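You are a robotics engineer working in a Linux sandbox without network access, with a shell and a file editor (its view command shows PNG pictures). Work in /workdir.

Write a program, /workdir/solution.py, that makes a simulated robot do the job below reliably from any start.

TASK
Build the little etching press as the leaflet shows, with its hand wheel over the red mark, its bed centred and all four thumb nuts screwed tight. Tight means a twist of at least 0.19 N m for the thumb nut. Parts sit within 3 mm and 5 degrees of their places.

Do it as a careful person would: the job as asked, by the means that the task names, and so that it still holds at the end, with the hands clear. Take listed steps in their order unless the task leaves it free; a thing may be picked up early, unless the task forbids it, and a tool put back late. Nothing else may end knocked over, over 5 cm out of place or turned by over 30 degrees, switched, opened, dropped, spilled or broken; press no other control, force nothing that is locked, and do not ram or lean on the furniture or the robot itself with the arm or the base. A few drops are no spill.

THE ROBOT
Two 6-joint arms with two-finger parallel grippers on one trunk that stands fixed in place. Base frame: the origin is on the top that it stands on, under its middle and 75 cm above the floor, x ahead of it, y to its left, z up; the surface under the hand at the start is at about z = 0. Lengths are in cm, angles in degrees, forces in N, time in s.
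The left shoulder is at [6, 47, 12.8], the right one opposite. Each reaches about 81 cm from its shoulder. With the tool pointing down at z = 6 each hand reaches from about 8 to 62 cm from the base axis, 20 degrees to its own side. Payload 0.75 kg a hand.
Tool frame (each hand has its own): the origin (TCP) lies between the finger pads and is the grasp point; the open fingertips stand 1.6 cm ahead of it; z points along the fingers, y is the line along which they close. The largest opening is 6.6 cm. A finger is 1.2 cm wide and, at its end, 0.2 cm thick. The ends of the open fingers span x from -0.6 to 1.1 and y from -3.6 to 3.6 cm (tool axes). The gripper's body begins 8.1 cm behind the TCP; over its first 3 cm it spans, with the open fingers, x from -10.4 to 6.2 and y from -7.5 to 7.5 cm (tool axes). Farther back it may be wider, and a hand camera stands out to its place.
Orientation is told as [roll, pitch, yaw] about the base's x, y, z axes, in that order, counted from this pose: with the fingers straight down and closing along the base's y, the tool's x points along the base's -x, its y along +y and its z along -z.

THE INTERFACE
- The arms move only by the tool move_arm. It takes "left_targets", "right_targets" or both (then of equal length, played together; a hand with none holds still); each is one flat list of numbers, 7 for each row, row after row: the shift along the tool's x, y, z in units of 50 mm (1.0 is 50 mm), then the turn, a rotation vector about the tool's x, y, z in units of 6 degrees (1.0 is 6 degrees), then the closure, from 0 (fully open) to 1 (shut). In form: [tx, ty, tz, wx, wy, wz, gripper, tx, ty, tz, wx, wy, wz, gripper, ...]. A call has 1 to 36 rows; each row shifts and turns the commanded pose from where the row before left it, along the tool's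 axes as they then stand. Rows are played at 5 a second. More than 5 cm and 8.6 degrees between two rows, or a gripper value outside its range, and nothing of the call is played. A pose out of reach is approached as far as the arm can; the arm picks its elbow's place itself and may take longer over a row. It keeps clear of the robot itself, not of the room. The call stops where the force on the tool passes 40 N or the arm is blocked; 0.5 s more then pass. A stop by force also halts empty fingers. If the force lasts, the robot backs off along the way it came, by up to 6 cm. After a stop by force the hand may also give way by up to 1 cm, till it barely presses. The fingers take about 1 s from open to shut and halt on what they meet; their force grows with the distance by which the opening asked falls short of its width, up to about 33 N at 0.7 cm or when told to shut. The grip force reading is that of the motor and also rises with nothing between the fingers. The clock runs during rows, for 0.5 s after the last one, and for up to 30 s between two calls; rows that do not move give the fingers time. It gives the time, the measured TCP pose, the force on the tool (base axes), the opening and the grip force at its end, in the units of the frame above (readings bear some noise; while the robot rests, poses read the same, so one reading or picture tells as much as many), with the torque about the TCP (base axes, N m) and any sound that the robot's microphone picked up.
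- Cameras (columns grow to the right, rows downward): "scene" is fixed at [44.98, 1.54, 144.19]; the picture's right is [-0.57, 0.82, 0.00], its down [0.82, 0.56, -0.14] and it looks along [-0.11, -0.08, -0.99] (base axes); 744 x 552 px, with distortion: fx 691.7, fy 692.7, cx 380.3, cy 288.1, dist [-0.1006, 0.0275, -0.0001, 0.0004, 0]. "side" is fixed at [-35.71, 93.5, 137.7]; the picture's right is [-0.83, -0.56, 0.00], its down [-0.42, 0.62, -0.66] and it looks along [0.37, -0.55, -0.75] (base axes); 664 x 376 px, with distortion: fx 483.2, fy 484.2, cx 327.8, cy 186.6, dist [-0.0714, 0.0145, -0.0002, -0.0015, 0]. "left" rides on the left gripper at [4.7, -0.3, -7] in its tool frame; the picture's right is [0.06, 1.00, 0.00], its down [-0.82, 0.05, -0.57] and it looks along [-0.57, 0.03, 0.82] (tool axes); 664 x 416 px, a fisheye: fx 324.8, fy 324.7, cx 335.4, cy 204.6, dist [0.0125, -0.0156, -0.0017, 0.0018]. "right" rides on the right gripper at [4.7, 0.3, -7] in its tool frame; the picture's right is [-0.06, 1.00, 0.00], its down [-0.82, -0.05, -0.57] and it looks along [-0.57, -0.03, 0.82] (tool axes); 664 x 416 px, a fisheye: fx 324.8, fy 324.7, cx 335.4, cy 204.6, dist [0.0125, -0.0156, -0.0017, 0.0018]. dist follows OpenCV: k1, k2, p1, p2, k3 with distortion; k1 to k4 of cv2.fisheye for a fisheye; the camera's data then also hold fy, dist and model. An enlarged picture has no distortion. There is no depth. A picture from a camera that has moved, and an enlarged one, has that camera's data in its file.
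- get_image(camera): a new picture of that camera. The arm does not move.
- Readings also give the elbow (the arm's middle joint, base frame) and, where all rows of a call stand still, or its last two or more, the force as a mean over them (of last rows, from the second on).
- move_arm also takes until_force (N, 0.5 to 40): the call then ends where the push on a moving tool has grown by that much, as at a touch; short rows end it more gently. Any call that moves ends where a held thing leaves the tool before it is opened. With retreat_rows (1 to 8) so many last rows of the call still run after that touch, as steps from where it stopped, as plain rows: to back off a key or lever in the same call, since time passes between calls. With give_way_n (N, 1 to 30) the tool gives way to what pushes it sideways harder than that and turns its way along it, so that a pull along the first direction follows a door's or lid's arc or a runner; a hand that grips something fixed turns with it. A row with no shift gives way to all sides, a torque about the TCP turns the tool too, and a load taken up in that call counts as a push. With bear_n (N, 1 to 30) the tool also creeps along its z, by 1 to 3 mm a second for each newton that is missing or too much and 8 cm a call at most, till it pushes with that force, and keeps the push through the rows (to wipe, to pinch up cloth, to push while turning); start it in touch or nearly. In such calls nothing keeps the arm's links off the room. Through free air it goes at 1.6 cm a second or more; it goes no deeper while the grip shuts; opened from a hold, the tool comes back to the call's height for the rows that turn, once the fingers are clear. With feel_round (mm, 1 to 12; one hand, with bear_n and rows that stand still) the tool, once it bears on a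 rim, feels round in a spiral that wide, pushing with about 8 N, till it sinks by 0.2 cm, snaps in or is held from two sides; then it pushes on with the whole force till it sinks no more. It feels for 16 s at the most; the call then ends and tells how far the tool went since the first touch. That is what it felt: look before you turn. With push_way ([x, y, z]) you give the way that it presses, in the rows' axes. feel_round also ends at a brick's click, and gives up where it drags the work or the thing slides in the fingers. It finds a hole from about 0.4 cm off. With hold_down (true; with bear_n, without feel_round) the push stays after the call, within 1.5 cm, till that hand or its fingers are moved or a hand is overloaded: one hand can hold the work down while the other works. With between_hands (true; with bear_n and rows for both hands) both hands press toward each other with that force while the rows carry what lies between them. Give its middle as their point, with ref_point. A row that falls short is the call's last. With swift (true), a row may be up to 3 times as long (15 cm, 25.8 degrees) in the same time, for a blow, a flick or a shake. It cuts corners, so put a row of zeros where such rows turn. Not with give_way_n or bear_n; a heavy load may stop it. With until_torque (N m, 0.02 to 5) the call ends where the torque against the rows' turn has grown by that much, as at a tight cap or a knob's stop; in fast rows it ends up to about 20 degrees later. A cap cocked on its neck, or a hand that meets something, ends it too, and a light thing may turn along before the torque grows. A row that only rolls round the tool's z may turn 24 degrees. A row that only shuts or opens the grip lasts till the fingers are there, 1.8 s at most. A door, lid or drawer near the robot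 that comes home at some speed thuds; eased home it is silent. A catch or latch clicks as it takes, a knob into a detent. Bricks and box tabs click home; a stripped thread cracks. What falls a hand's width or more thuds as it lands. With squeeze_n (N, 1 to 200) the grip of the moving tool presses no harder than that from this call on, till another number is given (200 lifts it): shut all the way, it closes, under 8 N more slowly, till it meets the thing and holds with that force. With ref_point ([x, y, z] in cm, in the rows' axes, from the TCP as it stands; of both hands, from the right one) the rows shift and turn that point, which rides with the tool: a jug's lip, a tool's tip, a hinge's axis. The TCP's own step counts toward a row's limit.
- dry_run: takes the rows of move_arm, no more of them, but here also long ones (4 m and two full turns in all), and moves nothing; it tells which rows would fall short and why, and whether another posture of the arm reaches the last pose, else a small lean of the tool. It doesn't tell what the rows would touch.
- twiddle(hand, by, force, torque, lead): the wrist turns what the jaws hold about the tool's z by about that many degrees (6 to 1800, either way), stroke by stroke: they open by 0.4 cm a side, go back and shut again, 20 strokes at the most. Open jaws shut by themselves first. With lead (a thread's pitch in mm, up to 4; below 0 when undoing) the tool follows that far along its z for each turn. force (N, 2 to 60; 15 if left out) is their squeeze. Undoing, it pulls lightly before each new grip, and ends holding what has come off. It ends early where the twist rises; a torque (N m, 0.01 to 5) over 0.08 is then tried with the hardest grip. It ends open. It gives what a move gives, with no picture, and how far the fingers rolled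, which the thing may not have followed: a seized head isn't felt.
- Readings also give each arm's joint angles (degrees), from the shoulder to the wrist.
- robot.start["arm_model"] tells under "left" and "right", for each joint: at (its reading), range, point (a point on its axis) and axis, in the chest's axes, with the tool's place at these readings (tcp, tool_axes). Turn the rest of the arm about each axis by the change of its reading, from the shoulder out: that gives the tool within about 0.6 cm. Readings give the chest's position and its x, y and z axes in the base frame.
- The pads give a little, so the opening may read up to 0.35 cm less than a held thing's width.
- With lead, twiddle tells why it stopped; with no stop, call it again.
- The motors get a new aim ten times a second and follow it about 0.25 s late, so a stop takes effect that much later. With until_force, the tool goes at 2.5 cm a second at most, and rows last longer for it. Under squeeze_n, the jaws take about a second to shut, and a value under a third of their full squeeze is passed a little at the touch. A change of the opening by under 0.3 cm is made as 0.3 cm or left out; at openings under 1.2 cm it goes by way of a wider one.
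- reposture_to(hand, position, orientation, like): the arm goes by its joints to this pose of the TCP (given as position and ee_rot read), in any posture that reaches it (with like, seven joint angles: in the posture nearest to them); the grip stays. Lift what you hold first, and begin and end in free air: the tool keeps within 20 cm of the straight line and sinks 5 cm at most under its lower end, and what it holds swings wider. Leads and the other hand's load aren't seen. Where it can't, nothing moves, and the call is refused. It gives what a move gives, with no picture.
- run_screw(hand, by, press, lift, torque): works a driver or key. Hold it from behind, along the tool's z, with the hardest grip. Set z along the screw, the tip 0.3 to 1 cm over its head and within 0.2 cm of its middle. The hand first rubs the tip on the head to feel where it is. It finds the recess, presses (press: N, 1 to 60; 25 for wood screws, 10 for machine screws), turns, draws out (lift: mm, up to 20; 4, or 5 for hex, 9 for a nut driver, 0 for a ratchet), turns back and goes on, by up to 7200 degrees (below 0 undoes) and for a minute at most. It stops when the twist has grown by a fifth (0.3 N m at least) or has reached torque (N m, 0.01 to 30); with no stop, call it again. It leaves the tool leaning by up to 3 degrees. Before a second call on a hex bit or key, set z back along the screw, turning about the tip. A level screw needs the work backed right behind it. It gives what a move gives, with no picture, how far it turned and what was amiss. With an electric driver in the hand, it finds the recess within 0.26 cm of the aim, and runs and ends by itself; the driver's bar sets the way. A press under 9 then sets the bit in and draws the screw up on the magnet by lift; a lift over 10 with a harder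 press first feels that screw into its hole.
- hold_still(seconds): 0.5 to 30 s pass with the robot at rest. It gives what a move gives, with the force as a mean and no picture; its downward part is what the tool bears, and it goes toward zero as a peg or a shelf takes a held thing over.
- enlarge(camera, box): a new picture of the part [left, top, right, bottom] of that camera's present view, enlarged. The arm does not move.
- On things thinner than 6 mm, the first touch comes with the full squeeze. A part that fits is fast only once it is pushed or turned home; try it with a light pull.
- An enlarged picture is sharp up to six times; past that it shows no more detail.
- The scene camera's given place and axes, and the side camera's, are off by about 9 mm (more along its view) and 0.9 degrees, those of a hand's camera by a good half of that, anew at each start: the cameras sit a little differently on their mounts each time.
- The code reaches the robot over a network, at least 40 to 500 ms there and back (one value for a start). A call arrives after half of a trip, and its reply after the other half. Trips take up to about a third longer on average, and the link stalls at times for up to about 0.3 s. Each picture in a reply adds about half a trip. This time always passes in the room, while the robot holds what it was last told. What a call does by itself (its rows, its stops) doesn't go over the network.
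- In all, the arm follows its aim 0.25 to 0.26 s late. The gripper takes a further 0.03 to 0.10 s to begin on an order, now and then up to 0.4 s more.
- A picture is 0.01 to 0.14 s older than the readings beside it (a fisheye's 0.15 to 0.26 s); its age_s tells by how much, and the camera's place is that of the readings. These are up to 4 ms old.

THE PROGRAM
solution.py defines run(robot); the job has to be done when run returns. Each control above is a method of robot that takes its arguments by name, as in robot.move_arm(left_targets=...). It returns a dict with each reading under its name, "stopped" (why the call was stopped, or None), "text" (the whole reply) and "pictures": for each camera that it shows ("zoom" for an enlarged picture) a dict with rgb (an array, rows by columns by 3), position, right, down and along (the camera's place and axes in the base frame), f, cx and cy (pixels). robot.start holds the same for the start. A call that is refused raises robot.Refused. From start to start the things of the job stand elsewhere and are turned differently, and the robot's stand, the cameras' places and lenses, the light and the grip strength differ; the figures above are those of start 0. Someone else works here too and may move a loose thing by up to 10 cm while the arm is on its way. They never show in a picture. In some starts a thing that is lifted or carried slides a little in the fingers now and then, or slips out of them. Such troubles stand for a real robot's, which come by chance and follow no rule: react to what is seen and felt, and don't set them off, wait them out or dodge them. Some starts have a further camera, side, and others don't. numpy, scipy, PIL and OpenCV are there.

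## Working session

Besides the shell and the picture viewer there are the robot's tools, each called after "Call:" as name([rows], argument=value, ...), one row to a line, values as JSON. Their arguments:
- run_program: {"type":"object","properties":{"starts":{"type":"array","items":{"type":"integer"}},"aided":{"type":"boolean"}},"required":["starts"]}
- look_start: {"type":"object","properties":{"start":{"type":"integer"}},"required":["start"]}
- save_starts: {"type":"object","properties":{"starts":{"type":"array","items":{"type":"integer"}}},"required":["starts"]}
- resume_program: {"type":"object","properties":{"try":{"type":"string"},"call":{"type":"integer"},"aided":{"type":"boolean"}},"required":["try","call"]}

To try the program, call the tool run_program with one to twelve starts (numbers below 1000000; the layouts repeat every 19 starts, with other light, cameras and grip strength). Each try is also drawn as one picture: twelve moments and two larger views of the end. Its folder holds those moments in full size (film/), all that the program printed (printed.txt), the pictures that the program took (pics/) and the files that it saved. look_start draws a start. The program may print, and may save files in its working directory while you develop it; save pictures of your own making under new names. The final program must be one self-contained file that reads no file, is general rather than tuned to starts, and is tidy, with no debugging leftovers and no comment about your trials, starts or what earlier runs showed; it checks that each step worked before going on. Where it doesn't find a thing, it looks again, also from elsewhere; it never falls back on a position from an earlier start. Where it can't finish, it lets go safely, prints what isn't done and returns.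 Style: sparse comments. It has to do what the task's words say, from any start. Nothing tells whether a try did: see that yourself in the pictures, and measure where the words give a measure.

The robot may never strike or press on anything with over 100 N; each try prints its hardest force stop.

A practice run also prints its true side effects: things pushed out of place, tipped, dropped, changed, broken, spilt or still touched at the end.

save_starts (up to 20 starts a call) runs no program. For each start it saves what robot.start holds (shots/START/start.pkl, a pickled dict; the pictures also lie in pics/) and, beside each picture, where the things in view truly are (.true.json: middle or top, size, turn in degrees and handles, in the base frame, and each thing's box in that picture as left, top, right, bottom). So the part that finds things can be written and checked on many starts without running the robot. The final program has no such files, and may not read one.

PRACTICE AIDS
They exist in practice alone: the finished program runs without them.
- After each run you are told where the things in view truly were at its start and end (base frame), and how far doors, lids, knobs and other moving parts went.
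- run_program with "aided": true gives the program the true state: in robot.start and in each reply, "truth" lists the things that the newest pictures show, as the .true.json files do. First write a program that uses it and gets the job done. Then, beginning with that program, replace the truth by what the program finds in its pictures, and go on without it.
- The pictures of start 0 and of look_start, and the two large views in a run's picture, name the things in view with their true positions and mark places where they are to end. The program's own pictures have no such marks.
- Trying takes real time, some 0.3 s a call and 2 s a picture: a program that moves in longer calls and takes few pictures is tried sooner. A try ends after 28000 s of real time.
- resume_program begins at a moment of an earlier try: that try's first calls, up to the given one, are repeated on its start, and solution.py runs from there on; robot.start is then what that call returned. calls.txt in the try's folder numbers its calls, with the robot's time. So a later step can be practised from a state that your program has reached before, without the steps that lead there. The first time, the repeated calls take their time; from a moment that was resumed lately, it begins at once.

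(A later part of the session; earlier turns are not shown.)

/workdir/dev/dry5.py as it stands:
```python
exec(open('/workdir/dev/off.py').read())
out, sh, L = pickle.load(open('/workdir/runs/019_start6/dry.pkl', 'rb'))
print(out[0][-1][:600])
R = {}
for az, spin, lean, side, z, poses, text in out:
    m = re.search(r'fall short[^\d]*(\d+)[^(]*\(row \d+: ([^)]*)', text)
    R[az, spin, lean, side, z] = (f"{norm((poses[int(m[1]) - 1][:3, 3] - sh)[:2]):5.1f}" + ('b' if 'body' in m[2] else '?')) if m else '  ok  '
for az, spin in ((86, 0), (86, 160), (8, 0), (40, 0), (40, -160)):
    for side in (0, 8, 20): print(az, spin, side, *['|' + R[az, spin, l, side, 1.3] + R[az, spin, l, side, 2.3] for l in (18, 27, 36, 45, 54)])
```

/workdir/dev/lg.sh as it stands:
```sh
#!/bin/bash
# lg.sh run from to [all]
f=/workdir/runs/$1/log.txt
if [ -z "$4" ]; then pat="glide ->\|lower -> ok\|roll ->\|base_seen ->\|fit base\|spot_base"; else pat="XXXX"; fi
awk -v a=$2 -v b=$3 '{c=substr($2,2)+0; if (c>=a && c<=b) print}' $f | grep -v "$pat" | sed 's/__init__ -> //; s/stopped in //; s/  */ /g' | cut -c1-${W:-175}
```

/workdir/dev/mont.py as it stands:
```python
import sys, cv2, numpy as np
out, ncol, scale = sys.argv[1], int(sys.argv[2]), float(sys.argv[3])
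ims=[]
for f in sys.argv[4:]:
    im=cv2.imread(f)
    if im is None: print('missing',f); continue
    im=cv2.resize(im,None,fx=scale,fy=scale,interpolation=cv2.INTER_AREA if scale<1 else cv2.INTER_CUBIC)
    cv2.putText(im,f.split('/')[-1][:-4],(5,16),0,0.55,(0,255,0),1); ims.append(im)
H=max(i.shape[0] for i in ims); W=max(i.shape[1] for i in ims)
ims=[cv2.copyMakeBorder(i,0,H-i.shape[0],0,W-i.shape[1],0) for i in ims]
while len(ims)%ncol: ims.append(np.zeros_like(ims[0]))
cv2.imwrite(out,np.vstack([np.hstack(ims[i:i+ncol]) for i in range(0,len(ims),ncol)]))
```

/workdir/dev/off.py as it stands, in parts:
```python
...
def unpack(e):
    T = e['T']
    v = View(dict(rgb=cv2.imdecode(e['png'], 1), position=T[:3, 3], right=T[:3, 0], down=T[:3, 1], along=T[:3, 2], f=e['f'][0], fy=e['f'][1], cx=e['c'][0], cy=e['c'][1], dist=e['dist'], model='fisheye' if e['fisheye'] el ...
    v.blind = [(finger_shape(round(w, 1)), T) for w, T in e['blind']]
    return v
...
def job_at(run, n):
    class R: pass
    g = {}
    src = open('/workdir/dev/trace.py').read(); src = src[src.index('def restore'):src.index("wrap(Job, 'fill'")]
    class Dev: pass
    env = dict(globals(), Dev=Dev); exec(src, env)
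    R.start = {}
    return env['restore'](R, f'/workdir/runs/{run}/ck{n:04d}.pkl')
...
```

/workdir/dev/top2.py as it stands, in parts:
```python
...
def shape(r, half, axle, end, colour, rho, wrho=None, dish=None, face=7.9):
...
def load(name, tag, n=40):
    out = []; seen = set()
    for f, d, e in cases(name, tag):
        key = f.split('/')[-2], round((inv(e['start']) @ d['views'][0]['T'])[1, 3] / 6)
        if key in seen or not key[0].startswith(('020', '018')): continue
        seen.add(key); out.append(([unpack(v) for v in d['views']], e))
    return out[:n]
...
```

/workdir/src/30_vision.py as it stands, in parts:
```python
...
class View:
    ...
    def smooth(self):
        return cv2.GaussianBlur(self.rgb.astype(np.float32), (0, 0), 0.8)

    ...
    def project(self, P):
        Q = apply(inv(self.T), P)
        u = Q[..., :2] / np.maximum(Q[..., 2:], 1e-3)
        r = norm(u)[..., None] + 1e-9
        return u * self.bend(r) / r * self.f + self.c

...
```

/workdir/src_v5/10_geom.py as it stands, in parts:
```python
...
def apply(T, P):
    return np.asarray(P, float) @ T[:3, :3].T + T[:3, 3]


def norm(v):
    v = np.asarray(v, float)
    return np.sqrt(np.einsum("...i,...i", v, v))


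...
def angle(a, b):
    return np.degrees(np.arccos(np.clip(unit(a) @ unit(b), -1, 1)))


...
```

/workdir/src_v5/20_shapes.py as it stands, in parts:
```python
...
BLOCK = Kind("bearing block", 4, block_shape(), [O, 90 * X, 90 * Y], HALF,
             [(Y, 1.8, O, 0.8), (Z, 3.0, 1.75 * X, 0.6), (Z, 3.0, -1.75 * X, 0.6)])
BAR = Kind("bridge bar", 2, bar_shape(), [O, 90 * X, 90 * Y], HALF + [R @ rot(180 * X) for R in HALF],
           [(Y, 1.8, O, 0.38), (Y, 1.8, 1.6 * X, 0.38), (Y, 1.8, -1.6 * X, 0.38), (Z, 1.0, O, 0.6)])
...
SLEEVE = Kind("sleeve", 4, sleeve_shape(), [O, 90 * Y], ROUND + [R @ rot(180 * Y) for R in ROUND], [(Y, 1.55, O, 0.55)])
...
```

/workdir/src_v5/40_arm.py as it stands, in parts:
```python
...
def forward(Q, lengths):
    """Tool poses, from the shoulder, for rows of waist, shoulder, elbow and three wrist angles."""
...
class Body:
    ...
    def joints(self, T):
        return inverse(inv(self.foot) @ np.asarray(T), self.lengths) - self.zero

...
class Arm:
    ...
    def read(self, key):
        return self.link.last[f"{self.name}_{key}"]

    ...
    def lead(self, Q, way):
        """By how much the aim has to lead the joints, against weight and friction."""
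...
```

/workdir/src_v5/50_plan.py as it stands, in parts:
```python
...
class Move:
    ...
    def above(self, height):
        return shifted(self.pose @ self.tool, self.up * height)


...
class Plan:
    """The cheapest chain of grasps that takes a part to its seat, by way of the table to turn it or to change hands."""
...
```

```bash
cd /workdir; python3 dev/dry5.py; grep -n "robot's body" -B6 -A12 runs/020_start44/log.txt | cut -c1-200 | grep -v "fit " | head -40; cat > /tmp/a.py <<'E'
exec(open('/workdir/dev/off.py').read())
job=job_at('022_start63',403); sp=job.space; seat=[s for s in job.seats if not s.thing][0]
th=[t for t in sp.things if t.kind is SLEEVE and not t.seated]
p=Plan(sp,seat,th,None,[]); m=p.moves[0]
for n in range(4):
    p=Plan(sp,seat,th,None,[(m.arm,m.above(0))]*n); print(n,p.cost,[(x.arm.name,round(angle(x.hover[:3,2],-Z))) for x in p.moves])
arm=m.arm
for h in (0.15,.5,1,1.5):
    q=arm.body.joints(m.above(h))[0]
    for w in (0,):
        way=np.sign(arm.body.joints(m.above(h))[0]-arm.body.joints(m.above(h+1))[0])
        a=q+arm.lead(q,way)[0]; T=forward(a,arm.lengths)[0]; print(h,norm(T[:2,3]),T[2,3]+12.8, norm(forward(q,arm.lengths)[0][:2,3]))
E
python3 /tmp/a.py
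```

```text
right hand would fall short: row 19, 20, 21, 22, 23, 24, 25, 26, 27, 28, 29, 30, 31, 32, 33, 34, 35 (row 19: the arm would meet the robot's body; short by 0.4 cm and 0.0 degrees; no clear posture reaches the last pose from here)
86 0 0 | 11.4b 11.4b | 11.1b 11.4b | 10.9b 11.4b | 10.5b 11.3b | 10.4b 11.3b
86 0 8 | 12.0b 12.0b | 11.6b 12.0b | 11.3b 11.6b | 11.1b 11.8b | 10.5b 11.4b
86 0 20 | 13.1b 13.1b | 12.5b 12.7b | 12.3b 12.7b | 12.0b 12.5b | 11.6b 12.5b
86 160 0 | 12.3b 12.3b | 11.6b 11.6b | 11.4b 11.6b | 11.1b 11.4b | 10.9b 11.4b
86 160 8 | 11.8b 11.8b | 11.1b 11.1b | 10.7b 10.9b | 10.7b 11.1b | 10.4b 10.9b
86 160 20 | 11.4b 11.4b | 10.9b 11.1b | 10.7b 11.1b | 10.2b 10.7b |  9.6b 10.5b
8 0 0 | 11.6b 11.8b | 11.3b 11.6b | 11.1b 11.6b | 10.9b 11.6b | 10.5b 11.6b
8 0 8 | 12.3b 12.3b | 11.8b 12.2b | 11.4b 12.0b | 11.4b 12.0b | 10.9b 11.8b
8 0 20 | 13.2b 13.2b | 12.7b 13.1b | 12.5b 12.9b | 12.2b 12.9b | 12.0b 12.9b
40 0 0 | 11.4b 11.6b | 11.1b 11.4b | 11.1b 11.4b | 10.7b 11.4b | 10.5b 11.4b
40 0 8 | 11.8b 11.8b | 11.4b 11.8b | 10.9b 11.6b | 10.9b 11.6b | 10.4b 11.4b
40 0 20 | 12.7b 12.7b | 12.3b 12.7b | 12.0b 12.5b | 11.6b 12.5b | 11.4b 12.5b
40 -160 0 | 12.9b 12.7b | 12.2b 12.3b | 12.0b 12.3b | 11.8b 12.3b | 11.6b 12.2b
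40 -160 8 | 13.4b 13.4b | 12.7b 12.9b | 12.5b 12.7b | 12.3b 12.9b | 12.0b 12.7b
40 -160 20 | 14.5b 14.5b | 13.8b 13.8b | 13.4b 13.6b | 13.2b 13.6b | 13.1b 13.6b
387-   608 c354   refind -> [  6.82 -35.32   0.69] yaw-1 tilt0.0 TRUE [-0.1 -0.   0. ] t0
388-   608 c354   __init__ -> plan 7.0 right (6.8,-35.3,0.7) l27 e127 r0.16 o3.2 | right (36.9,3.8,5.7) l27 e50 r0.60 o2.5
389-   608 c354   pick right (6.8,-35.3,0.7) l27 e127 r0.16 o3.2
390-   612 c356     glide -> z3.31 miss [ 0.04 -0.16 -0.01 -0.23 -0.03 -0.43] F[0.4 0.5 1.5]
391-   612 c356    lower -> ok
392-   614 c357    glide -> z3.31 miss [ 0.05 -0.06  0.05 -0.13  0.04  0.03] F[ 0.1  1.9 -0.3]
393:   614 c358      STOP move_arm  [('right hand out of reach, approached as far as the arm can', "row 1 (row 1: the arm would meet the robot's body; short by 0.5 cm and 1.0 degrees)")]
394-   614 c358      glide RAISED Stopped('out of reach')
395-   614 c358     lower RAISED Stopped('out of reach')
396-   614 c358    pick RAISED Stopped('out of reach')
397-   614 c358   back_off BACK right
398-   618 c360   __init__ -> plan 9.9 right (6.8,-35.3,0.7) l27 e127 r0.16 o3.2 | right (36.9,3.8,5.7) l27 e50 r0.60 o2.5
399-   623 c365    search SEARCH sleeve [  6.82 -35.32   0.  ]
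400-   633 c372     survey -> 2
401-   633 c372     find sleeve next 0.36 | 0.56 [  0.51 -28.45   0.7 ] yaw0 tilt0.0
403-   633 c372   refind -> [  6.82 -35.32   0.69] yaw-1 tilt0.0
404-   633 c372   __init__ -> plan 3.9 right (0.5,-28.5,0.7) l18 e121 r0.11 o3.2 | right (36.9,3.8,5.7) l18 e39 r0.60 o2.5
0 7.854938481316786 [('right', 27), ('right', 27)]
1 10.354938481316786 [('right', 27), ('right', 27)]
2 12.854938481316786 [('right', 27), ('right', 27)]
3 15.354938481316786 [('right', 27), ('right', 27)]
0.15 11.269428183578126 2.0877775376587664 11.395398615106963
0.5 11.45270274633807 2.434991062148569 11.573440408562478
1 11.71435572952888 2.931339946935406 11.827824641799106
1.5 11.9758067442322 3.428057818919246 12.082248811821689
```

```bash
cd /workdir; W=200 bash dev/lg.sh 022_start59 695 760 | grep "fit " | head; python3 dev/mont.py pics/m.png 2 0.6 runs/022_start59/v0701_recognise.jpg runs/022_start59/v0715_recognise.jpg
```

```text
 1151 c701 fit bearing block 0.33 n208 d[ 0.01 -0.05 -0.04 0.24 0.38 0.07] s0 all 0.33 0.32
 1189 c715 fit bearing block 0.31 n202 d[-0.03 -0.05 -0.05 -0.05 0.02 0.24] s0 all 0.31 0.29
```

View /workdir/pics/m.png

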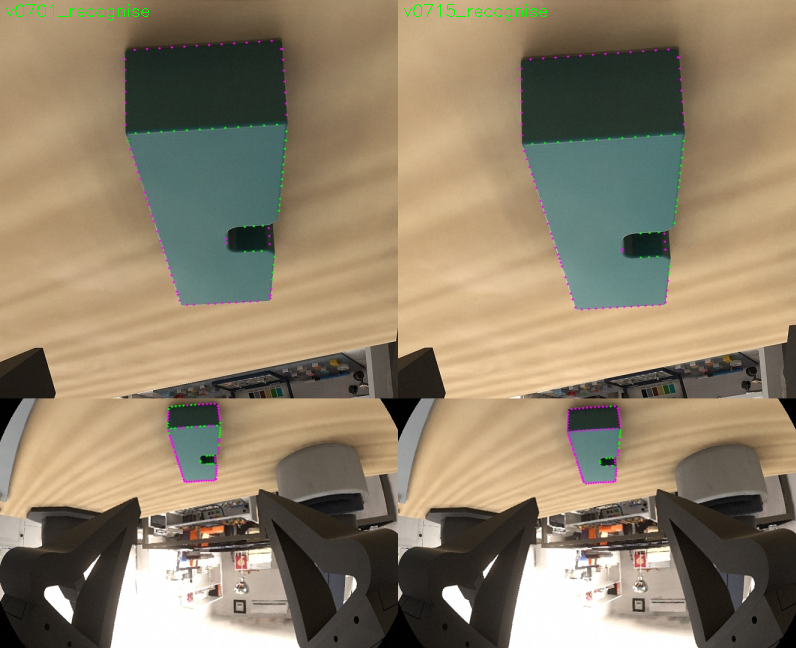

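```bash
cd /workdir; cat src/30_vision.py; python3 - <<'E'
import cv2,pickle,numpy as np
d=pickle.load(open('runs/022_start59/v0701_recognise.pkl','rb'))
im=cv2.imdecode(d['views'][1]['png'],1)
for p in ((330,140),(350,300),(380,450),(550,300),(150,300),(330,40)): print(p, im[p[1]-4:p[1]+4,p[0]-4:p[0]+4].mean((0,1)))
print(im.shape)
E
```

```text
# ---------------------------------------------------------------- pictures

def ramp(x, lo, hi):
    return np.clip((x - lo) / (hi - lo), 0, 1)


def tone(rgb):
    return np.sqrt(rgb + 6) * 10


def slopes(image):
    """The squared gradient times the cosine and the sine of twice its direction, and alone."""
    gx, gy = (np.atleast_3d(cv2.Sobel(image, cv2.CV_32F, *d, scale=1 / 8)) for d in ((1, 0), (0, 1)))
    xx, yy, xy = (np.einsum("ijk,ijk->ij", a, b) for a, b in ((gx, gx), (gy, gy), (gx, gy)))
    return xx - yy, 2 * xy, xx + yy


def likeness(rgb, colour):
    """How well pixels match a colour, from 0 to 1."""
    r, g, b = (rgb[..., i] + 4 for i in range(3))
    if colour == "teal":
        return ramp(np.minimum(g, 1.15 * b) / r, 1.25, 1.55)
    if colour == "red":
        return ramp(r / np.maximum(g, b), 1.9, 2.6)
    if colour == "gold":
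        glare = ramp(g / r, 0.915, 0.945) * ramp(g / b, 1.1, 1.22) * ramp(g, 215, 230)
        return np.maximum(ramp(r / b + ramp(g, 205, 255), 2.1, 2.9) * ramp(g / r, 0.38, 0.48) * ramp(r, 25, 45), glare)
    if colour == "wood":
        return ramp(r / b, 1.2, 1.4) * ramp(b / r, 0.36, 0.46) * ramp(g / r, 0.6, 0.68)
    if colour == "cream":
        return ramp(b / r, 0.6, 0.68) * ramp(r / b + 0.1 * ramp(g, 235, 255), 0.98, 1.04) * ramp(g, 95, 135)
    if colour == "dark":
        return ramp(-np.maximum(r, np.maximum(g, b)), -125, -95)
    return np.ones_like(r)


class View:
    """A picture with its camera's pose (x right, y down, z along)."""

    def __init__(self, picture):
        self.rgb = np.asarray(picture["rgb"])
        axes = np.array([picture["right"], picture["down"], picture["along"]], float).T
        self.T = frame(picture["position"], Rotation.from_matrix(axes).as_matrix())
        self.f = np.array([picture["f"], picture.get("fy", picture["f"])])
        self.c = np.array([picture["cx"], picture["cy"]])
        self.dist = picture.get("dist")
        self.fisheye = picture.get("model") == "fisheye"
        self.size = np.array(self.rgb.shape[1::-1])
        self.blind = []    # shapes that hide things from this camera, with their poses in its frame

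    @functools.lru_cache(5)
    def smooth(self):
        return cv2.GaussianBlur(self.rgb.astype(np.float32), (0, 0), 0.8)

    def bend(self, r):
        k = self.dist
        if self.fisheye:
            t = np.arctan(r)
            return t * (1 + k[0] * t ** 2 + k[1] * t ** 4 + k[2] * t ** 6 + k[3] * t ** 8)
        return r if k is None else r * (1 + k[0] * r ** 2 + k[1] * r ** 4)

    def project(self, P):
        Q = apply(inv(self.T), P)
        u = Q[..., :2] / np.maximum(Q[..., 2:], 1e-3)
        r = norm(u)[..., None] + 1e-9
        return u * self.bend(r) / r * self.f + self.c

    def rays(self, uv):
        u = (np.asarray(uv, float) - self.c) / self.f
        r = norm(u)[..., None] + 1e-9
        table = np.tan(np.linspace(0, 1.3 if self.fisheye else 1.1, 600))
        u = u / r * np.interp(r, self.bend(table), table)
        return unit(np.concatenate([u, np.ones_like(r)], -1)) @ self.T[:3, :3].T

    def ground(self, uv, z):
        ray = self.rays(uv)
        return self.T[:3, 3] + ray * ((z - self.T[2, 3]) / np.minimum(ray[..., 2:], -0.02))

    def covers(self, P, border=4):
        uv = self.project(P)
        ahead = unit(P - self.T[:3, 3]) @ self.T[:3, 2] > 0.55
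        return ahead & (uv > border).all(-1) & (uv < self.size - 1 - border).all(-1)

    def sees(self, P, others=()):
        seen = self.covers(P)
        for shape, T in [(shape, self.T @ T) for shape, T in self.blind] + list(others):
            back = inv(T)
            seen[seen] = ~shape.hides(apply(back, self.T[:3, 3]), apply(back, P[seen]), 0.06)
        return seen

    def sharpness(self, P, others=()):
        """How well points show: 1 when seen straight down from 30 cm, 0 when hidden."""
        d = self.T[:3, 3] - P
        return self.sees(P, others) * 30 * np.maximum(d[:, 2], 0) / norm(d) ** 2

    def sample(self, uv):
        uv = np.asarray(uv, np.float32)
        return cv2.remap(self.smooth(), uv[..., 0], uv[..., 1], cv2.INTER_LINEAR, borderMode=cv2.BORDER_REPLICATE)

    @functools.lru_cache(14)
    def edge_maps(self, colour):
        """For eight directions, how near an edge of that colour is, in cells of 1, 2, 4 ... 32 pixels."""
        cos, sin, power = slopes(tone(self.smooth()))
        weight = power / (power + (2.5 + 2 * np.sqrt(np.median(power[::3, ::3]))) ** 2)
        weight *= 25 + 230 * cv2.dilate(likeness(self.smooth(), colour), np.ones((5, 5)))
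        cos, sin = cos / (power + 1e-6), sin / (power + 1e-6)
        layers = [(weight * ramp(cv2.addWeighted(cos, np.cos(a), sin, np.sin(a), 0), 0.55, 0.9)).astype(np.uint8)
                  for a in np.arange(8) * np.pi / 4]
        levels, cell = [], np.ones((2, 2))
        for level in range(6):
            levels.append(np.array([cv2.GaussianBlur(cv2.dilate(m, cell) if level else m, (0, 0), 0.9) for m in layers]))
            layers = [cv2.dilate(m, cell, anchor=(0, 0))[::2, ::2] for m in layers]
        return levels


class Trace:
    """The edges of a shape that one view shows, and how they move in the picture with the shape's pose and swell."""

    def __init__(self, view, shape, T, pivot, others, swell=0.0):
        eye = apply(inv(T), view.T[:3, 3])
        P, tangent, colour = shape.outline(eye)
        keep = np.flatnonzero(view.sees(apply(T, P), others))
        beyond = P + 0.3 * unit(P - eye) * (shape.edges[:, 6:7] != 0)
        keep = keep[~shape.hides(eye, beyond[keep])]
        P, tangent = apply(T, (P + swell * (P - shape.edges[:, :3]))[keep]), tangent[keep] @ T[:3, :3].T
        uv = view.project(P)
        G = np.stack([view.project(P + 1e-3 * a) - uv for a in (X, Y, Z)], -1) / 1e-3
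        along = np.einsum("nij,nj->ni", G, tangent)
        scale = norm(G.reshape(-1, 6))
        clear = np.flatnonzero(norm(along) > 0.12 * scale)
        if len(clear):    # edges that fall together in the picture count once
            cell = np.floor(uv[clear] / (0.5 * shape.spacing * scale.mean())).astype(int)
            way = np.floor(np.arctan2(along[clear, 1], along[clear, 0]) * 4 / np.pi).astype(int) % 4
            clear = clear[np.sort(np.unique((cell[:, 0] * 4096 + cell[:, 1]) * 4 + way, return_index=True)[1])]
        self.view, self.index, self.uv, self.colour = view, keep[clear], uv[clear], colour[keep[clear]]
        self.normal = unit(along[clear])[:, ::-1] * [1, -1]
        G, arm, spoke = G[clear], P[clear] - pivot, P[clear] - apply(T, shape.edges[self.index, :3])
        self.J = np.concatenate([G, np.radians(np.cross(arm[:, None], G)), G @ spoke[..., None]], -1)
        self.Jn = np.einsum("ni,nij->nj", self.normal, self.J)

    def support(self, twists, level):
        """How much edge there is under the trace after each of the twists."""
        total, twists = np.zeros(len(twists)), np.c_[twists, np.ones(len(twists))].astype(np.float32)
        way = np.round(np.arctan2(self.normal[:, 1], self.normal[:, 0]) * 8 / np.pi) % 8
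        every = 1 + len(self.uv) // 250
        for colour in np.unique(self.colour):
            maps = self.view.edge_maps(COLOURS[colour])[level]
            i = np.flatnonzero(self.colour == colour)[::every]
            motion = np.dstack([self.J[i], self.uv[i]]) / 2 ** level
            motion[:, 1, -1] += way[i] * maps.shape[1]
            u, v = (np.einsum("ti,in->tn", twists, np.ascontiguousarray(motion[:, k].T, np.float32)) for k in (0, 1))
            total += every / 255 * cv2.remap(maps.reshape(-1, maps.shape[2]), u, v, cv2.INTER_NEAREST).sum(1)
        return total

    def measure(self, reach):
        """Along each normal: the offset of the likeliest edge, and its strength from 0 to 1."""
        t = np.arange(-reach - 3, reach + 4)
        line = self.uv[:, None] + self.normal[:, None] * t[:, None]
        side = self.normal[:, None, ::-1] * [1, -1]
        rgb = self.view.sample(line)
        profile = tone((rgb + self.view.sample(line - 1.5 * side) + self.view.sample(line + 1.5 * side)) / 3)
        match = np.zeros(rgb.shape[:2])
        for colour in np.unique(self.colour):
            match[self.colour == colour] = likeness(rgb[self.colour == colour], COLOURS[colour])
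        slope = norm(profile[:, 2:] - profile[:, :-2]) / 2
        before, here, after = slope[:, 1:-3], slope[:, 2:-2], slope[:, 3:-1]
        strength = here ** 2 / (here ** 2 + 2.5 ** 2) * (0.1 + 0.9 * np.maximum(match[:, :-6], match[:, 6:]))
        strength *= (here >= before) & (here > after)
        rank = strength * (1 + 0.12 * np.log(here + 1)) * np.exp(-(t[3:-3] / reach) ** 2)
        i, j = np.arange(len(rank)), rank.argmax(1)
        curve = np.minimum(before[i, j] - 2 * here[i, j] + after[i, j], -1e-6)
        return t[3:-3][j] + np.clip(0.5 * (before[i, j] - after[i, j]) / curve, -0.5, 0.5), strength[i, j]


class Fit:
    """Lays a shape's edges on those in the views. The columns of prior are the twists about pivot by which T may be off."""

    SWELL = 0.04    # round bodies look thicker or thinner by their facets and by what they mirror

    def __init__(self, views, shape, T, prior, pivot=None, others=(), search=True):
        self.views, self.shape, self.others = views, shape, others
        self.pivot = T[:3, 3].copy() if pivot is None else pivot
        if shape.spin:
            prior = np.c_[prior, shape.spin * np.r_[np.radians(np.cross(T[:3, 2], self.pivot - T[:3, 3])), T[:3, 2]]]
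        self.start, self.prior = T, block_diag(prior, self.SWELL)
        self.x = np.zeros(self.prior.shape[1])
        self.T, self.score, self.count = T, 0.0, 0
        self.cov = prior @ prior.T
        if search:
            self.search()
        self.refine()

    def traces(self):
        d = self.prior @ self.x
        self.T = twist(d, self.pivot) @ self.start
        found = [Trace(view, self.shape, self.T, self.pivot + d[:3], self.others, d[6]) for view in self.views]
        return [trace for trace in found if len(trace.uv) > 3]

    def search(self):
        spread = np.eye(len(self.x))
        for _ in range(2):
            traces = self.traces()
            if not traces:
                return
            count = sum(len(trace.uv) for trace in traces)
            crowd = self.x + 1.3 * RNG.normal(size=(1500, len(self.x))) @ spread.T
            crowd[0] = self.x
            blur = [np.sqrt(np.mean(np.sum((trace.Jn @ self.prior @ spread) ** 2, 1))) for trace in traces]
            stiff = sum((trace.Jn @ self.prior).T @ (trace.Jn @ self.prior) / b ** 2 for trace, b in zip(traces, blur)) / count
            for share in (0.3, 0.15, 0.08, 0.04, 0.04):
                levels = [int(np.clip(np.round(np.log2(share * b + 1e-9)), 0, 5)) for b in blur]
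                worth = sum(trace.support((crowd - self.x) @ self.prior.T, level) for trace, level in zip(traces, levels))
                worth = worth / count - 0.004 * np.sum(crowd ** 2, 1)
                best = crowd[np.argsort(-worth)[:60]]
                jitter = np.linalg.cholesky(np.linalg.inv(stiff * len(self.x) / share ** 2 + 6 * np.eye(len(self.x))))
                crowd = np.r_[best, np.repeat(best, 10, 0) + RNG.normal(size=(600, len(self.x))) @ jitter.T]
            self.x = best[0]
            spread = 0.25 * spread

    def refine(self):
        for reach, width in ((7, 3.0), (4, 1.5), (3, 0.9), (3, 0.7)):
            traces = self.traces()
            if not traces:
                return
            offset, strength = np.concatenate([trace.measure(reach) for trace in traces], 1)
            J = np.concatenate([trace.Jn for trace in traces]) @ self.prior
            step = np.zeros(len(self.x))
            for _ in range(5):
                weight = 0.4 * strength / (1 + ((offset - J @ step) / width) ** 2) ** 2
                H = J.T @ (weight[:, None] * J) + np.eye(len(step))
                step = np.linalg.solve(H, J.T @ (weight * offset) - self.x)
            self.x = self.x + step
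        self.T = twist(self.prior @ self.x, self.pivot) @ self.start
        self.cov = self.prior[:6] @ np.linalg.inv(H) @ self.prior[:6].T
        self.count = len(offset)
        self.score = float(np.mean(strength * np.exp(-((offset - J @ step) / 1.3) ** 2)))


def loose(shift, turn, R=None):
    """A prior of independent shifts and turns, along the axes of R."""
    prior = np.diag(np.r_[np.broadcast_to(shift, 3), np.broadcast_to(turn, 3)]).astype(float)
    return np.kron(np.eye(2), np.eye(3) if R is None else R[:3, :3]) @ prior[:, np.diag(prior) > 0]

(330, 140) [201.65625 180.65625 145.125  ]
(350, 300) [200.0625   184.328125 169.8125  ]
(380, 450) [nan nan nan]
(550, 300) [67.40625 67.6875  75.6875 ]
(150, 300) [55.8125   49.078125 42.953125]
(330, 40) [35.328125 49.765625 42.03125 ]
(416, 664, 3)<stdin>:4: RuntimeWarning: Mean of empty slice.
numpy/_core/_methods.py:136: RuntimeWarning: invalid value encountered in divide
  ret = um.true_divide(
```

```bash
cd /workdir; cat > /tmp/a.py <<'E'
exec(open('/workdir/dev/off.py').read())
# colour statistics of teal faces over all fits of blocks and bars in runs 020-022
rows=[]
for f in sorted(glob.glob('/workdir/runs/02[012]*/v*_recognise.pkl'))+sorted(glob.glob('/workdir/runs/02[012]*/v*_inspect.pkl')):
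    d=pickle.load(open(f,'rb'))
    for e in d['fits']:
        if e['kind'] in('bearing block','bridge bar') and e['score']>.28:
            v=unpack(d['views'][0]); k=BLOCK if e['kind'][1]=='e' else BAR
            P=apply(e['T'],k.shape.hull*.8); uv=v.project(P); m=np.zeros(v.rgb.shape[:2],np.uint8); cv2.fillConvexPoly(m,cv2.convexHull(uv.astype(np.int32)),1)
            px=v.smooth()[m>0]+4
            if len(px)<50: continue
            r,g,b=px.T; x=np.minimum(g,1.15*b)/r
            rows.append((e['score'],*np.percentile(x,[25,50,75]),np.median(g/r),np.median(b/r),np.median(g),f[14:]))
rows.sort(key=lambda r:r[2])
print(len(rows))
for r in rows[:14]+rows[14::25]: print(np.round(r[:7],2),r[7])
d=pickle.load(open('runs/022_start59/v0701_recognise.pkl','rb')); v=unpack(d['views'][0])
for p in ((330,140),(350,300),(330,450),(550,300),(150,300),(330,40)): print(p, v.rgb[p[1]-4:p[1]+4,p[0]-4:p[0]+4].mean((0,1)))
E
python3 /tmp/a.py; grep -n '"teal"\|"dark"' src/20_shapes.py
```

```text
395
[  0.69   0.78   0.78   0.79   0.86   0.68 129.8 ] 021_start52/v0629_inspect.pkl
[  0.85   0.8    0.8    0.8    0.86   0.7  196.58] 021_start52/v0620_recognise.pkl
[  0.58   0.84   0.86   0.87   0.91   0.75 165.84] 021_start42/v0646_inspect.pkl
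[  0.53   0.83   0.86   0.88   0.91   0.75 128.4 ] 021_start42/v0598_inspect.pkl
[  0.64   0.86   0.87   0.88   0.91   0.76 112.67] 020_start10/v0610_inspect.pkl
[  0.73   0.86   0.88   0.89   0.91   0.76 163.37] 021_start11/v0645_inspect.pkl
[  0.64   0.87   0.88   0.89   0.91   0.77 115.3 ] 020_start10/v0657_inspect.pkl
[  0.68   0.87   0.88   0.89   0.91   0.77 172.29] 021_start55/v0880_inspect.pkl
[  0.65   0.87   0.89   0.89   0.9    0.77 161.13] 021_start42/v0621_inspect.pkl
[  0.68   0.87   0.89   0.91   0.91   0.77 142.5 ] 021_start55/v0785_inspect.pkl
[  0.87   0.88   0.89   0.9    0.92   0.77 150.28] 021_start42/v0588_recognise.pkl
[  0.82   0.89   0.89   0.9    0.91   0.78 188.87] 021_start11/v0636_recognise.pkl
[  0.61   0.88   0.9    0.92   0.91   0.78 153.33] 021_start11/v0625_inspect.pkl
[  0.78   0.89   0.9    0.91   0.91   0.78 132.65] 020_start32/v0638_inspect.pkl
[  0.88   0.89   0.9    0.92   0.91   0.78 177.1 ] 021_start55/v0776_recognise.pkl
[  0.59   0.92   0.93   0.93   0.95   0.81 153.57] 020_start36/v0872_inspect.pkl
[  0.35   0.94   0.95   0.95   0.95   0.82 229.44] 021_start54/v1112_recognise.pkl
[  0.82   0.95   0.95   0.95   0.95   0.84 216.71] 021_start54/v1054_recognise.pkl
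[  0.84   0.97   0.98   0.98   0.98   0.88 230.86] 020_start8/v0643_inspect.pkl
[ 0.61  1.49  1.62  1.85  1.62  1.56 56.99] 020_start36/v0740_inspect.pkl
[ 0.67  1.68  1.79  2.06  1.79  1.79 77.04] 022_start66/v1043_recognise.pkl
[  0.71   1.8    1.9    1.99   1.9    1.97 105.05] 022_start66/v0257_recognise.pkl
[ 0.68  1.82  1.98  2.1   1.98  1.92 94.36] 021_start53/v0428_recognise.pkl
[ 0.68  1.68  2.07  2.24  2.07  2.04 58.98] 022_start63/v0127_inspect.pkl
[ 0.75  1.98  2.14  2.28  2.14  2.11 78.16] 021_start11/v0551_recognise.pkl
[ 0.72  1.84  2.2   2.42  2.2   2.16 68.33] 021_start41/v0128_inspect.pkl
[ 0.68  2.1   2.27  2.44  2.27  2.35 82.32] 022_start60/v0205_recognise.pkl
[  0.7    2.09   2.34   2.46   2.34   2.4  109.16] 021_start56/v0129_recognise.pkl
[  0.74   2.28   2.53   2.59   2.53   2.58 114.85] 021_start41/v0139_recognise.pkl
[ 0.76  1.71  2.71  2.92  2.71  2.79 68.37] 020_start21/v0140_inspect.pkl
(330, 140) [31.36 43.84 35.7 ]
(350, 300) [ 81.31 111.55 108.42]
(330, 450) [ 93.31 124.02 118.89]
(550, 300) [154.12 130.88  98.56]
(150, 300) [181.16 156.61 120.89]
(330, 40) [94.91 78.02 57.64]
4:COLOURS = ("steel", "teal", "red", "gold", "cream", "dark", "wood")
15:    s.lines([(x, y, -r), (-x, y, -r), (-x, -y, -r), (x, -y, -r), (x, y, -r)], "dark", r=r, spacing=0.6)
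25:            s.line((x + 1.2 * k, 3 * b, top), (x + 1.2 * k, 3.8 * b, top), "dark")
27:                s.lines([(x + 1.2 * k, y, 0), (x + 1.2 * k, y, top), (x + 0.535 * k, y, top)], "dark")
28:                s.lines([(x, y, floor), (x + 0.335 * k, y, floor), (x + 0.335 * k, y, top - 0.2)], "dark")
37:    s.solid(corners((-4.2, -0.9, -1.5), (4.2, 0.9, 0.2)), "teal")
39:        s.solid(corners((0.65 * a, -0.9, -1.5), (4.2 * a, 0.9, 1.5)), "teal")
40:        s.line((0.66 * a, -0.88, 1.35), (0.66 * a, 0.88, 1.35), "teal")
48:            s.line((4.185 * a, -0.88, z), (4.185 * a, 0.88, z), "teal")
49:            s.ring((3 * a, 0, z), Z, 0.49, "teal")
51:            s.lines([(0, y, -1.485), (4.185 * a, y, -1.485), (4.185 * a, y, 1.485), (0.85 * a, y, 1.485)], "teal")
52:            s.line((0.65 * a, y, 0.5), (0.65 * a, y, 1.3), "teal")
53:            s.line((0, y, 0.2), (0.35 * a, y, 0.2), "teal")
```

```bash
cd /workdir; cat > /tmp/a.py <<'E'
import cv2,glob,numpy as np
for d in sorted(glob.glob('/workdir/runs/02[012]*')):
    fs=sorted(glob.glob(d+'/chart*.jpg'))
    if not fs: continue
    im=cv2.imread(fs[0])[::-1,::-1,::-1].astype(float)+4
    def cell(x,y): return int((x+6)/.16),int((y+64)/.16)
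    i0,j0=cell(26,-38); i1,j1=cell(44,30)
    px=im[i0:i1,j0:j1].reshape(-1,3); r,g,b=px.T; x=np.minimum(g,1.15*b)/r
    print(d[-11:],np.median(px,0),np.percentile(x,[25,50,75,90]).round(2))
E
python3 /tmp/a.py
```

```text
020_start10 [114. 110. 106.] [0.97 1.   1.03 1.04]
020_start11 [137. 133. 129.] [0.95 1.   1.01 1.01]
020_start12 [124. 120. 115.] [0.96 0.99 1.01 1.03]
020_start21 [126. 126. 125.] [1.   1.02 1.06 1.07]
020_start22 [125. 117. 114.] [0.93 0.98 0.99 0.99]
020_start32 [117. 114. 108.] [0.95 0.99 1.01 1.01]
020_start36 [102.  98.  94.] [0.96 1.   1.02 1.04]
020_start44 [118. 116. 117.] [0.97 1.01 1.03 1.04]
/020_start7 [126. 124. 122.] [0.98 1.01 1.03 1.04]
/020_start8 [120. 119. 115.] [0.99 1.03 1.05 1.07]
021_start11 [138. 133. 129.] [0.95 1.   1.01 1.01]
021_start39 [107. 103. 100.] [0.98 1.   1.02 1.04]
021_start41 [127. 129. 129.] [1.   1.05 1.07 1.08]
021_start42 [116. 112. 106.] [0.95 0.99 0.99 1.  ]
021_start43 [138. 137. 134.] [0.98 1.01 1.03 1.03]
021_start52 [123. 117. 109.] [0.9  0.94 1.02 1.04]
021_start53 [105. 107. 101.] [1.   1.04 1.05 1.06]
021_start54 [115. 110. 107.] [0.95 1.   1.02 1.04]
021_start55 [105. 101.  96.] [0.94 0.99 1.02 1.05]
021_start56 [132. 131. 133.] [0.99 1.03 1.04 1.06]
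022_start57 [113. 108. 101.] [0.93 0.97 1.   1.02]
022_start59 [115. 108. 105.] [0.94 0.97 1.01 1.02]
022_start60 [121. 123. 125.] [0.99 1.03 1.06 1.08]
022_start61 [127. 125. 122.] [0.97 1.   1.01 1.02]
022_start63 [129. 123. 121.] [0.94 0.99 1.   1.  ]
022_start66 [124. 126. 126.] [1.   1.03 1.04 1.05]
022_start69 [104. 105. 107.] [1.01 1.06 1.08 1.1 ]
022_start70 [121. 115. 112.] [0.94 0.98 1.   1.01]
022_start72 [115. 116. 117.] [1.01 1.04 1.11 1.12]
022_start73 [130. 129. 123.] [1.   1.03 1.05 1.07]
```

```bash
cd /workdir; for s in 57 61 69; do echo == $s; n=$(grep CHAOS runs/022_start$s/log.txt | tail -1 | awk '{print substr($2,2)}'); W=210 bash dev/lg.sh 022_start$s $n 9999 | grep -v "anchor\|RAISED\|back_off\|^  *File\|^Trace" | head -24; done
```

```text
== 57
 384 c214 pick -> ok w2.9
 384 c214 plan 0.5 right (33.3,-7.1,4.3) l0 e54 r0.10 o3.9
 384 c214 CHAOS lower roller row 5
 386 c215 SOUND thud
 391 c221 search SEARCH lower roller [29.88 -4.99 0. ]
 404 c231 survey -> 3
 404 c231 note lower roller STRAY [ 4.7 -1.4 1.5] t90
 404 c231 find lower roller next 0.26
 404 c231 find lower roller next 0.25 | 0.31 [ 29.2 -16.05 2.37] yaw90 tilt2.0
 404 c231 find lower roller FALLEN next 0.27
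 404 c231 sides SIDES
 421 c236 fit lower roller 0.35 n260 d[-0.09 0.06 0.32 -0. -0.51 -0.81] s12 all 0.35 0.35 0.29 0.28 0.30 0.29
 421 c236 recognise -> False DOUBTFUL [ 29.2 -16.05 2.37] yaw90 tilt2.0
 426 c241 fit lower roller 0.47 n254 d[ 0. -1.19 0.13 -0.01 1.55 -0.52] s17 all 0.30 0.23 0.22 0.47 0.34
 426 c241 recognise -> True DOUBTFUL [ 29.21 -17.24 2.51] yaw89 tilt0.4
 426 c241 search -> FOUND True
 426 c241 plan 8.1 right (29.2,-17.2,2.5) l18 e106 r0.00 o3.9 | right (14.0,0.0,1.5) l18 e85 r0.00 o3.9 | right (14.0,0.0,1.5) l0 e70 r0.00 o3.9 | right (33.3,-7.1,4.3) l0 e56 r0.10 o3.9
 434 c246 fit lower roller 0.30 n203 d[0.14 0.25 0.46 0.01 0.38 0.04] s11 all 0.27 0.25 0.22 0.30 0.26
 434 c246 recognise -> False [ 29.21 -17.24 2.51] yaw89 tilt0.4
 434 c246 search SEARCH lower roller [ 29.21 -17.24 0. ]
 446 c253 survey -> 2
 446 c253 note lower roller STRAY [ 4.7 -1.4 1.5] t90
 446 c253 find lower roller next 0.27
 446 c253 find lower roller next 0.17
== 61
 457 c211 pick -> ok w2.93
 457 c211 plan 0.5 right (31.3,-5.7,4.3) l0 e55 r0.10 o3.9
 457 c211 CHAOS lower roller row 10
 468 c218 search SEARCH lower roller [27.36 -2.01 0. ]
 484 c228 survey -> 3
 484 c228 note lower roller STRAY [19. 1.1 2.7] t95
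 484 c228 find lower roller next 0.25
 484 c228 find lower roller next 0.71
 484 c228 find lower roller FALLEN next 0.27 | 0.54 [19.13 0.7 3.63] yaw144 tilt20.2 | 0.35 [ 25.01 -14.58 2.91] yaw90 tilt6.0
 484 c228 sides SIDES
 512 c234 fit lower roller 0.59 n212 d[-0.56 -0.07 0.35 -4.68 2.57 2.86] s-5 all 0.59 0.49 0.27 0.27 0.42 0.48
 512 c234 recognise -> False DOUBTFUL [19.13 0.7 3.63] yaw144 tilt20.2 TRUE [-0.1 0.4 -0.9] t95
 522 c239 fit lower roller 0.43 n216 d[ 0.42 -0.87 0.07 1.75 -0.94 4.76] s-5 all 0.43 0.42 0.20 0.25
 522 c239 recognise -> False DOUBTFUL [19.13 0.7 3.63] yaw144 tilt20.2 TRUE [-0.1 0.4 -0.9] t95
 522 c239 sides SIDES
 534 c245 fit lower roller 0.34 n213 d[ 0.5 0.72 0.05 -0.1 4.82 3.29] s-2 all 0.34 0.26 0.31 0.31 0.31 0.31
 534 c245 recognise -> False DOUBTFUL [ 25.01 -14.58 2.91] yaw90 tilt6.0
 541 c250 fit lower roller 0.31 n205 d[ 0.34 0.74 0.15 -0.06 3.37 2.33] s-3 all 0.31 0.22 0.28 0.26 0.24
 541 c250 recognise -> False DOUBTFUL [ 25.01 -14.58 2.91] yaw90 tilt6.0
 598 c279 survey -> 9
 598 c279 note lower roller STRAY [19. 1.1 2.7] t95
 598 c279 find lower roller next 0.26
 598 c279 find lower roller next 0.58 | 0.30 [24.98 23.69 2.3 ] yaw65 tilt0.0
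 598 c279 find lower roller FALLEN next 0.37 | 0.31 [ 39.26 -35.31 7.29] yaw1 tilt20.2 | 0.30 [ 32.3 -13.09 4.27] yaw89 tilt17.1 | 0.29 [18.78 0.95 3.57] yaw151 tilt18.8
== 69
 1372 c835 pick -> ok w2.94
 1372 c835 plan 0.8 right (32.5,-1.2,8.7) l0 e38 r0.10 o3.9
 1372 c835 CHAOS top roller row 10
 1381 c842 check_seat 
 1381 c842 sides SIDES
 1398 c856 search SEARCH top roller [32.51 -1.25 0. ]
 1416 c866 survey -> 3
 1416 c866 note top roller STRAY [45.3 -9.9 2.9] t84
 1416 c866 find top roller next 0.00
 1416 c866 find top roller next 0.13 | 0.62 [46.77 -8.96 2.64] yaw-55 tilt6.3
 1416 c866 search -> FOUND True
 1416 c866 check_seat -> NOT SEATED [ 0.01 -0.02 0.01]
 1416 c866 plan inf 
 1416 c866 sides SIDES
 1427 c871 fit top roller 0.59 n395 d[ 0. -0.07 0.14 -0.62 1.11 2.12] s-3 all 0.59 0.58
 1427 c871 recognise -> True [46.72 -8.97 2.67] yaw-53 tilt7.3 TRUE [-0.1 -0. 0. ] t84
 1427 c871 plan inf 
 1427 c871 search SEARCH top roller [46.72 -8.97 0. ]
 1443 c881 survey -> 3
 1443 c881 note top roller STRAY [45.3 -9.9 2.9] t84
 1443 c881 find top roller next 0.00
 1443 c881 find top roller next 0.00 | 0.50 [46.85 -9.03 2.59] yaw-56 tilt6.7
 1443 c881 search -> FOUND True
 1443 c881 plan inf 
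```

```bash
cd /workdir; cat dev/drops.py; python3 dev/drops.py '02[01]*' | cut -c1-220; python3 dev/drops.py '01[78]*' | cut -c1-220
```

```text
import sys,re,glob
for f in sorted(glob.glob(f'/workdir/runs/{sys.argv[1]}/log.txt')):
    L=open(f).read().split('\n'); seat=''; pick=''; tp=0; npick=0; ev=[]
    for i,l in enumerate(L):
        if '========' in l: seat=l.split('========')[1].split('[')[0].strip()
        if re.search(r'pick (left|right)',l): pick=l.split('pick')[1][:32]; npick+=1; tp=float(l.split()[0])
        if ' STOP ' in l and 'left the tool' in l:
            nxt=[x for x in L[i+1:i+40] if 'SEARCH' in x or 'find ' in x or 'check_seat ->' in x][:3]
            how=[x for x in L[i+1:i+4] if 'RAISED' in x][:1]
            ev.append(f"   {l.split()[0]}s {l.split()[1]} pick#{npick} {seat}{pick} +{float(l.split()[0])-tp:.0f}s {re.search(r'row \d+',l).group(0)} {how[0].split()[2] if how else ''} {'thud' if 'SOUND' in L[i+1] else ''} -> "+' ; '.join(re.sub(r'\s+',' ',' '.join(x.split()[2:]))[:70].replace(seat,'') for x in nxt[:2]))
    print(f.split('/')[-2],'picks',npick); print('\n'.join(ev)) if ev else None
020_start10 picks 23
020_start11 picks 8
   482s c258 pick#6 thin roller left (43.2,25.9,2.0) l9 e92 r0. +10s row 6 glide  -> search SEARCH  [43.45 25.81 0. ] ; find  next 0.00 | 0.69 [43.13 25.91 2. ] yaw-1 tilt0.0
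   518s c280 pick#7 thin roller left (37.2,26.0,2.0) l9 e104 r0 +12s row 6 go thud -> search SEARCH  [37.08 16.29 0. ] ; find  next 0.31
020_start12 picks 26
   1082s c728 pick#20 thumb nut right (33.0,-43.5,0.9) l0 e119  +10s row 7 go thud -> search SEARCH  [ 36.42 -34.12 0. ] ; find  next 0.00 | 0.56 [ 35.34 -43.62 1.05] yaw-158 tilt89.1
020_start21 picks 24
   1500s c1049 pick#22 thumb nut right (48.1,-33.3,1.6) l0 e77 r +165s row 26 roll  -> search SEARCH  [ 9.87 -28.74 0. ] ; find  next 0.00 | 0.66 [ 8.15 -33.88 0.85] yaw1 tilt0.0
020_start22 picks 26
020_start32 picks 22
020_start36 picks 26
020_start44 picks 24
020_start7 picks 24
   920s c541 pick#15 bridge bar left (26.4,32.0,1.3) l0 e121 r0 +12s row 6 glide  -> search SEARCH  [26.45 31.9 0. ] ; find  next 0.51 | 0.83 [26.42 32.41 1.3 ] yaw1 tilt0.0
020_start8 picks 25
   1231s c794 pick#21 thumb nut right (33.2,-50.0,0.8) l0 e119  +8s row 6 glide  -> search SEARCH  [ 33.61 -50.12 0. ] ; find  next 0.00 | 0.69 [ 33.46 -49.89 0.84] yaw0 tilt0.0
021_start11 picks 25
021_start39 picks 8
   276s c149 pick#2 bearing block right (12.0,-2.9,1.6) l1 e79 r0 +13s row 6 go thud -> search SEARCH  [14.28 -3.26 0. ] ; find  next 0.26 | 0.58 [13.73 -3.6 1.48] yaw14 tilt0.0
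   314s c172 pick#3 bearing block right (13.7,-3.6,1.5) l1 e79 r0 +14s row 10 go  -> search SEARCH  [ 32.36 -11.51 0. ] ; find  next 0.00
021_start41 picks 24
021_start42 picks 24
021_start43 picks 25
   1748s c1163 pick#24 thumb nut right (14.1,-0.1,0.8) l0 e69 r0 +12s row 5 go thud -> search SEARCH  [15.13 -0.16 0. ] ; find  next 0.00
021_start52 picks 25
   434s c261 pick#6 thin roller left (35.7,27.4,2.0) l0 e100 r0 +14s row 7 go  -> search SEARCH  [31. 15.61 0. ] ; find  next 0.00
021_start53 picks 23
021_start54 picks 31
   1253s c843 pick#24 bridge bar left (32.5,-1.5,10.6) l14 e54 r +8s row 6 glide  -> check_seat -> NOT SEATED [-0.04 0.03 0.61] TRUE [-0. -0. 0.1] t10
   2017s c1341 pick#31 bridge bar right (32.6,-1.5,10.6) l29 e33  +10s row 6 glide  -> check_seat -> NOT SEATED [0.08 0.01 1.73] TRUE [-0.1 0.2 0.1] t16
021_start55 picks 32
   254s c148 pick#1 bearing block left (26.9,21.7,2.3) l1 e104 r0 +12s row 5 glide  -> search SEARCH  [27.1 21.51 0. ] ; find  next 0.37 | 0.70 [26.98 21.76 2.3 ] yaw0 tilt0.0
   662s c422 pick#11 sleeve right (19.0,-43.8,0.7) l9 e136  +11s row 5 go  -> search SEARCH  [ 29.63 -41.45 0. ] ; find  next 0.62 | 0.64 [ 23.79 -42.8 1.49] yaw-0 tilt0.0
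   693s c444 pick#12 sleeve right (23.8,-42.8,1.5) l0 e133  +9s row 5 glide  -> search SEARCH  [ 23.98 -42.65 0. ] ; find  next 0.46 | 0.68 [ 23.87 -42.66 1.49] yaw-0 tilt0.0
   955s c593 pick#17 bed right (34.0,-19.0,1.4) l9 e99 r +9s row 6 glide  -> search SEARCH  [ 33.06 -19.08 0. ] ; find  next 0.65 | 0.68 [ 33.63 -19.17 1.39] yaw6 tilt0.0
   1284s c802 pick#24 bridge bar right (13.8,-0.0,0.5) l0 e68 r0 +10s row 6 glide  -> search SEARCH  [13.99 0.11 0. ] ; find  next 0.39 | 0.68 [14.61 -0.02 0.47] yaw2 tilt10.1
   1335s c826 pick#25 bridge bar right (14.6,0.0,0.4) l9 e64 r0. +9s row 6 glide  -> search SEARCH  [15.5 0.11 0. ] ; find  next 0.35 | 0.67 [15.85 -0.67 0.43] yaw5 tilt7.5
   2019s c1334 pick#31 thumb nut right (29.1,-53.0,0.8) l0 e125  +9s row 6 glide  -> search SEARCH  [ 29.33 -52.97 0. ] ; find  next 0.00 | 0.73 [ 28.76 -53.23 0.84] yaw-3 tilt0.0
021_start56 picks 26
   805s c460 pick#13 bed right (33.4,-21.2,1.4) l0 e94 r +9s row 6 glide  -> search SEARCH  [ 33.75 -20.9 0. ] ; find  next 0.48 | 0.70 [ 33.33 -21.18 1.4 ] yaw0 tilt0.0
017_start0 picks 14
017_start1 picks 5
017_start13 picks 19
017_start17 picks 23
017_start2 picks 16
   261s c124 pick#1 bearing block left (29.9,16.7,2.3) l0 e96 r0. +12s row 6 glide  -> search SEARCH  [30.1 16.51 0. ] ; find  next 0.46 | 0.64 [29.9 16.72 2.29] yaw156 tilt1.1
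017_start4 picks 11
017_start6 picks 4
017_start9 picks 3
018_start0 picks 21
018_start1 picks 26
   327s c162 pick#3 bearing block left (19.5,18.1,2.1) l2 e108 r0 +15s row 7 go thud -> search SEARCH  [20.88 16.08 0. ] ; find  next 0.48 | 0.81 [20.16 17.07 2.14] yaw9 tilt8.2
   366s c185 pick#4 bearing block left (20.2,17.0,2.1) l2 e107 r0 +15s row 7 go thud -> search SEARCH  [21.78 14.65 0. ] ; find  next 0.38 | 0.59 [22.02 16.22 2.3 ] yaw19 tilt0.0
018_start13 picks 8
018_start17 picks 12
018_start2 picks 16
   681s c365 pick#11 sleeve right (11.6,-34.6,0.7) l18 e129 +12s row 8 go thud -> search SEARCH  [ 18.01 -22.55 0. ] ; find  next 0.53 | 0.56 [ 22.74 -27.69 1.6 ] yaw-111 tilt90.0
018_start3 picks 8
018_start4 picks 19
018_start5 picks 22
018_start6 picks 20
018_start9 picks 20
```

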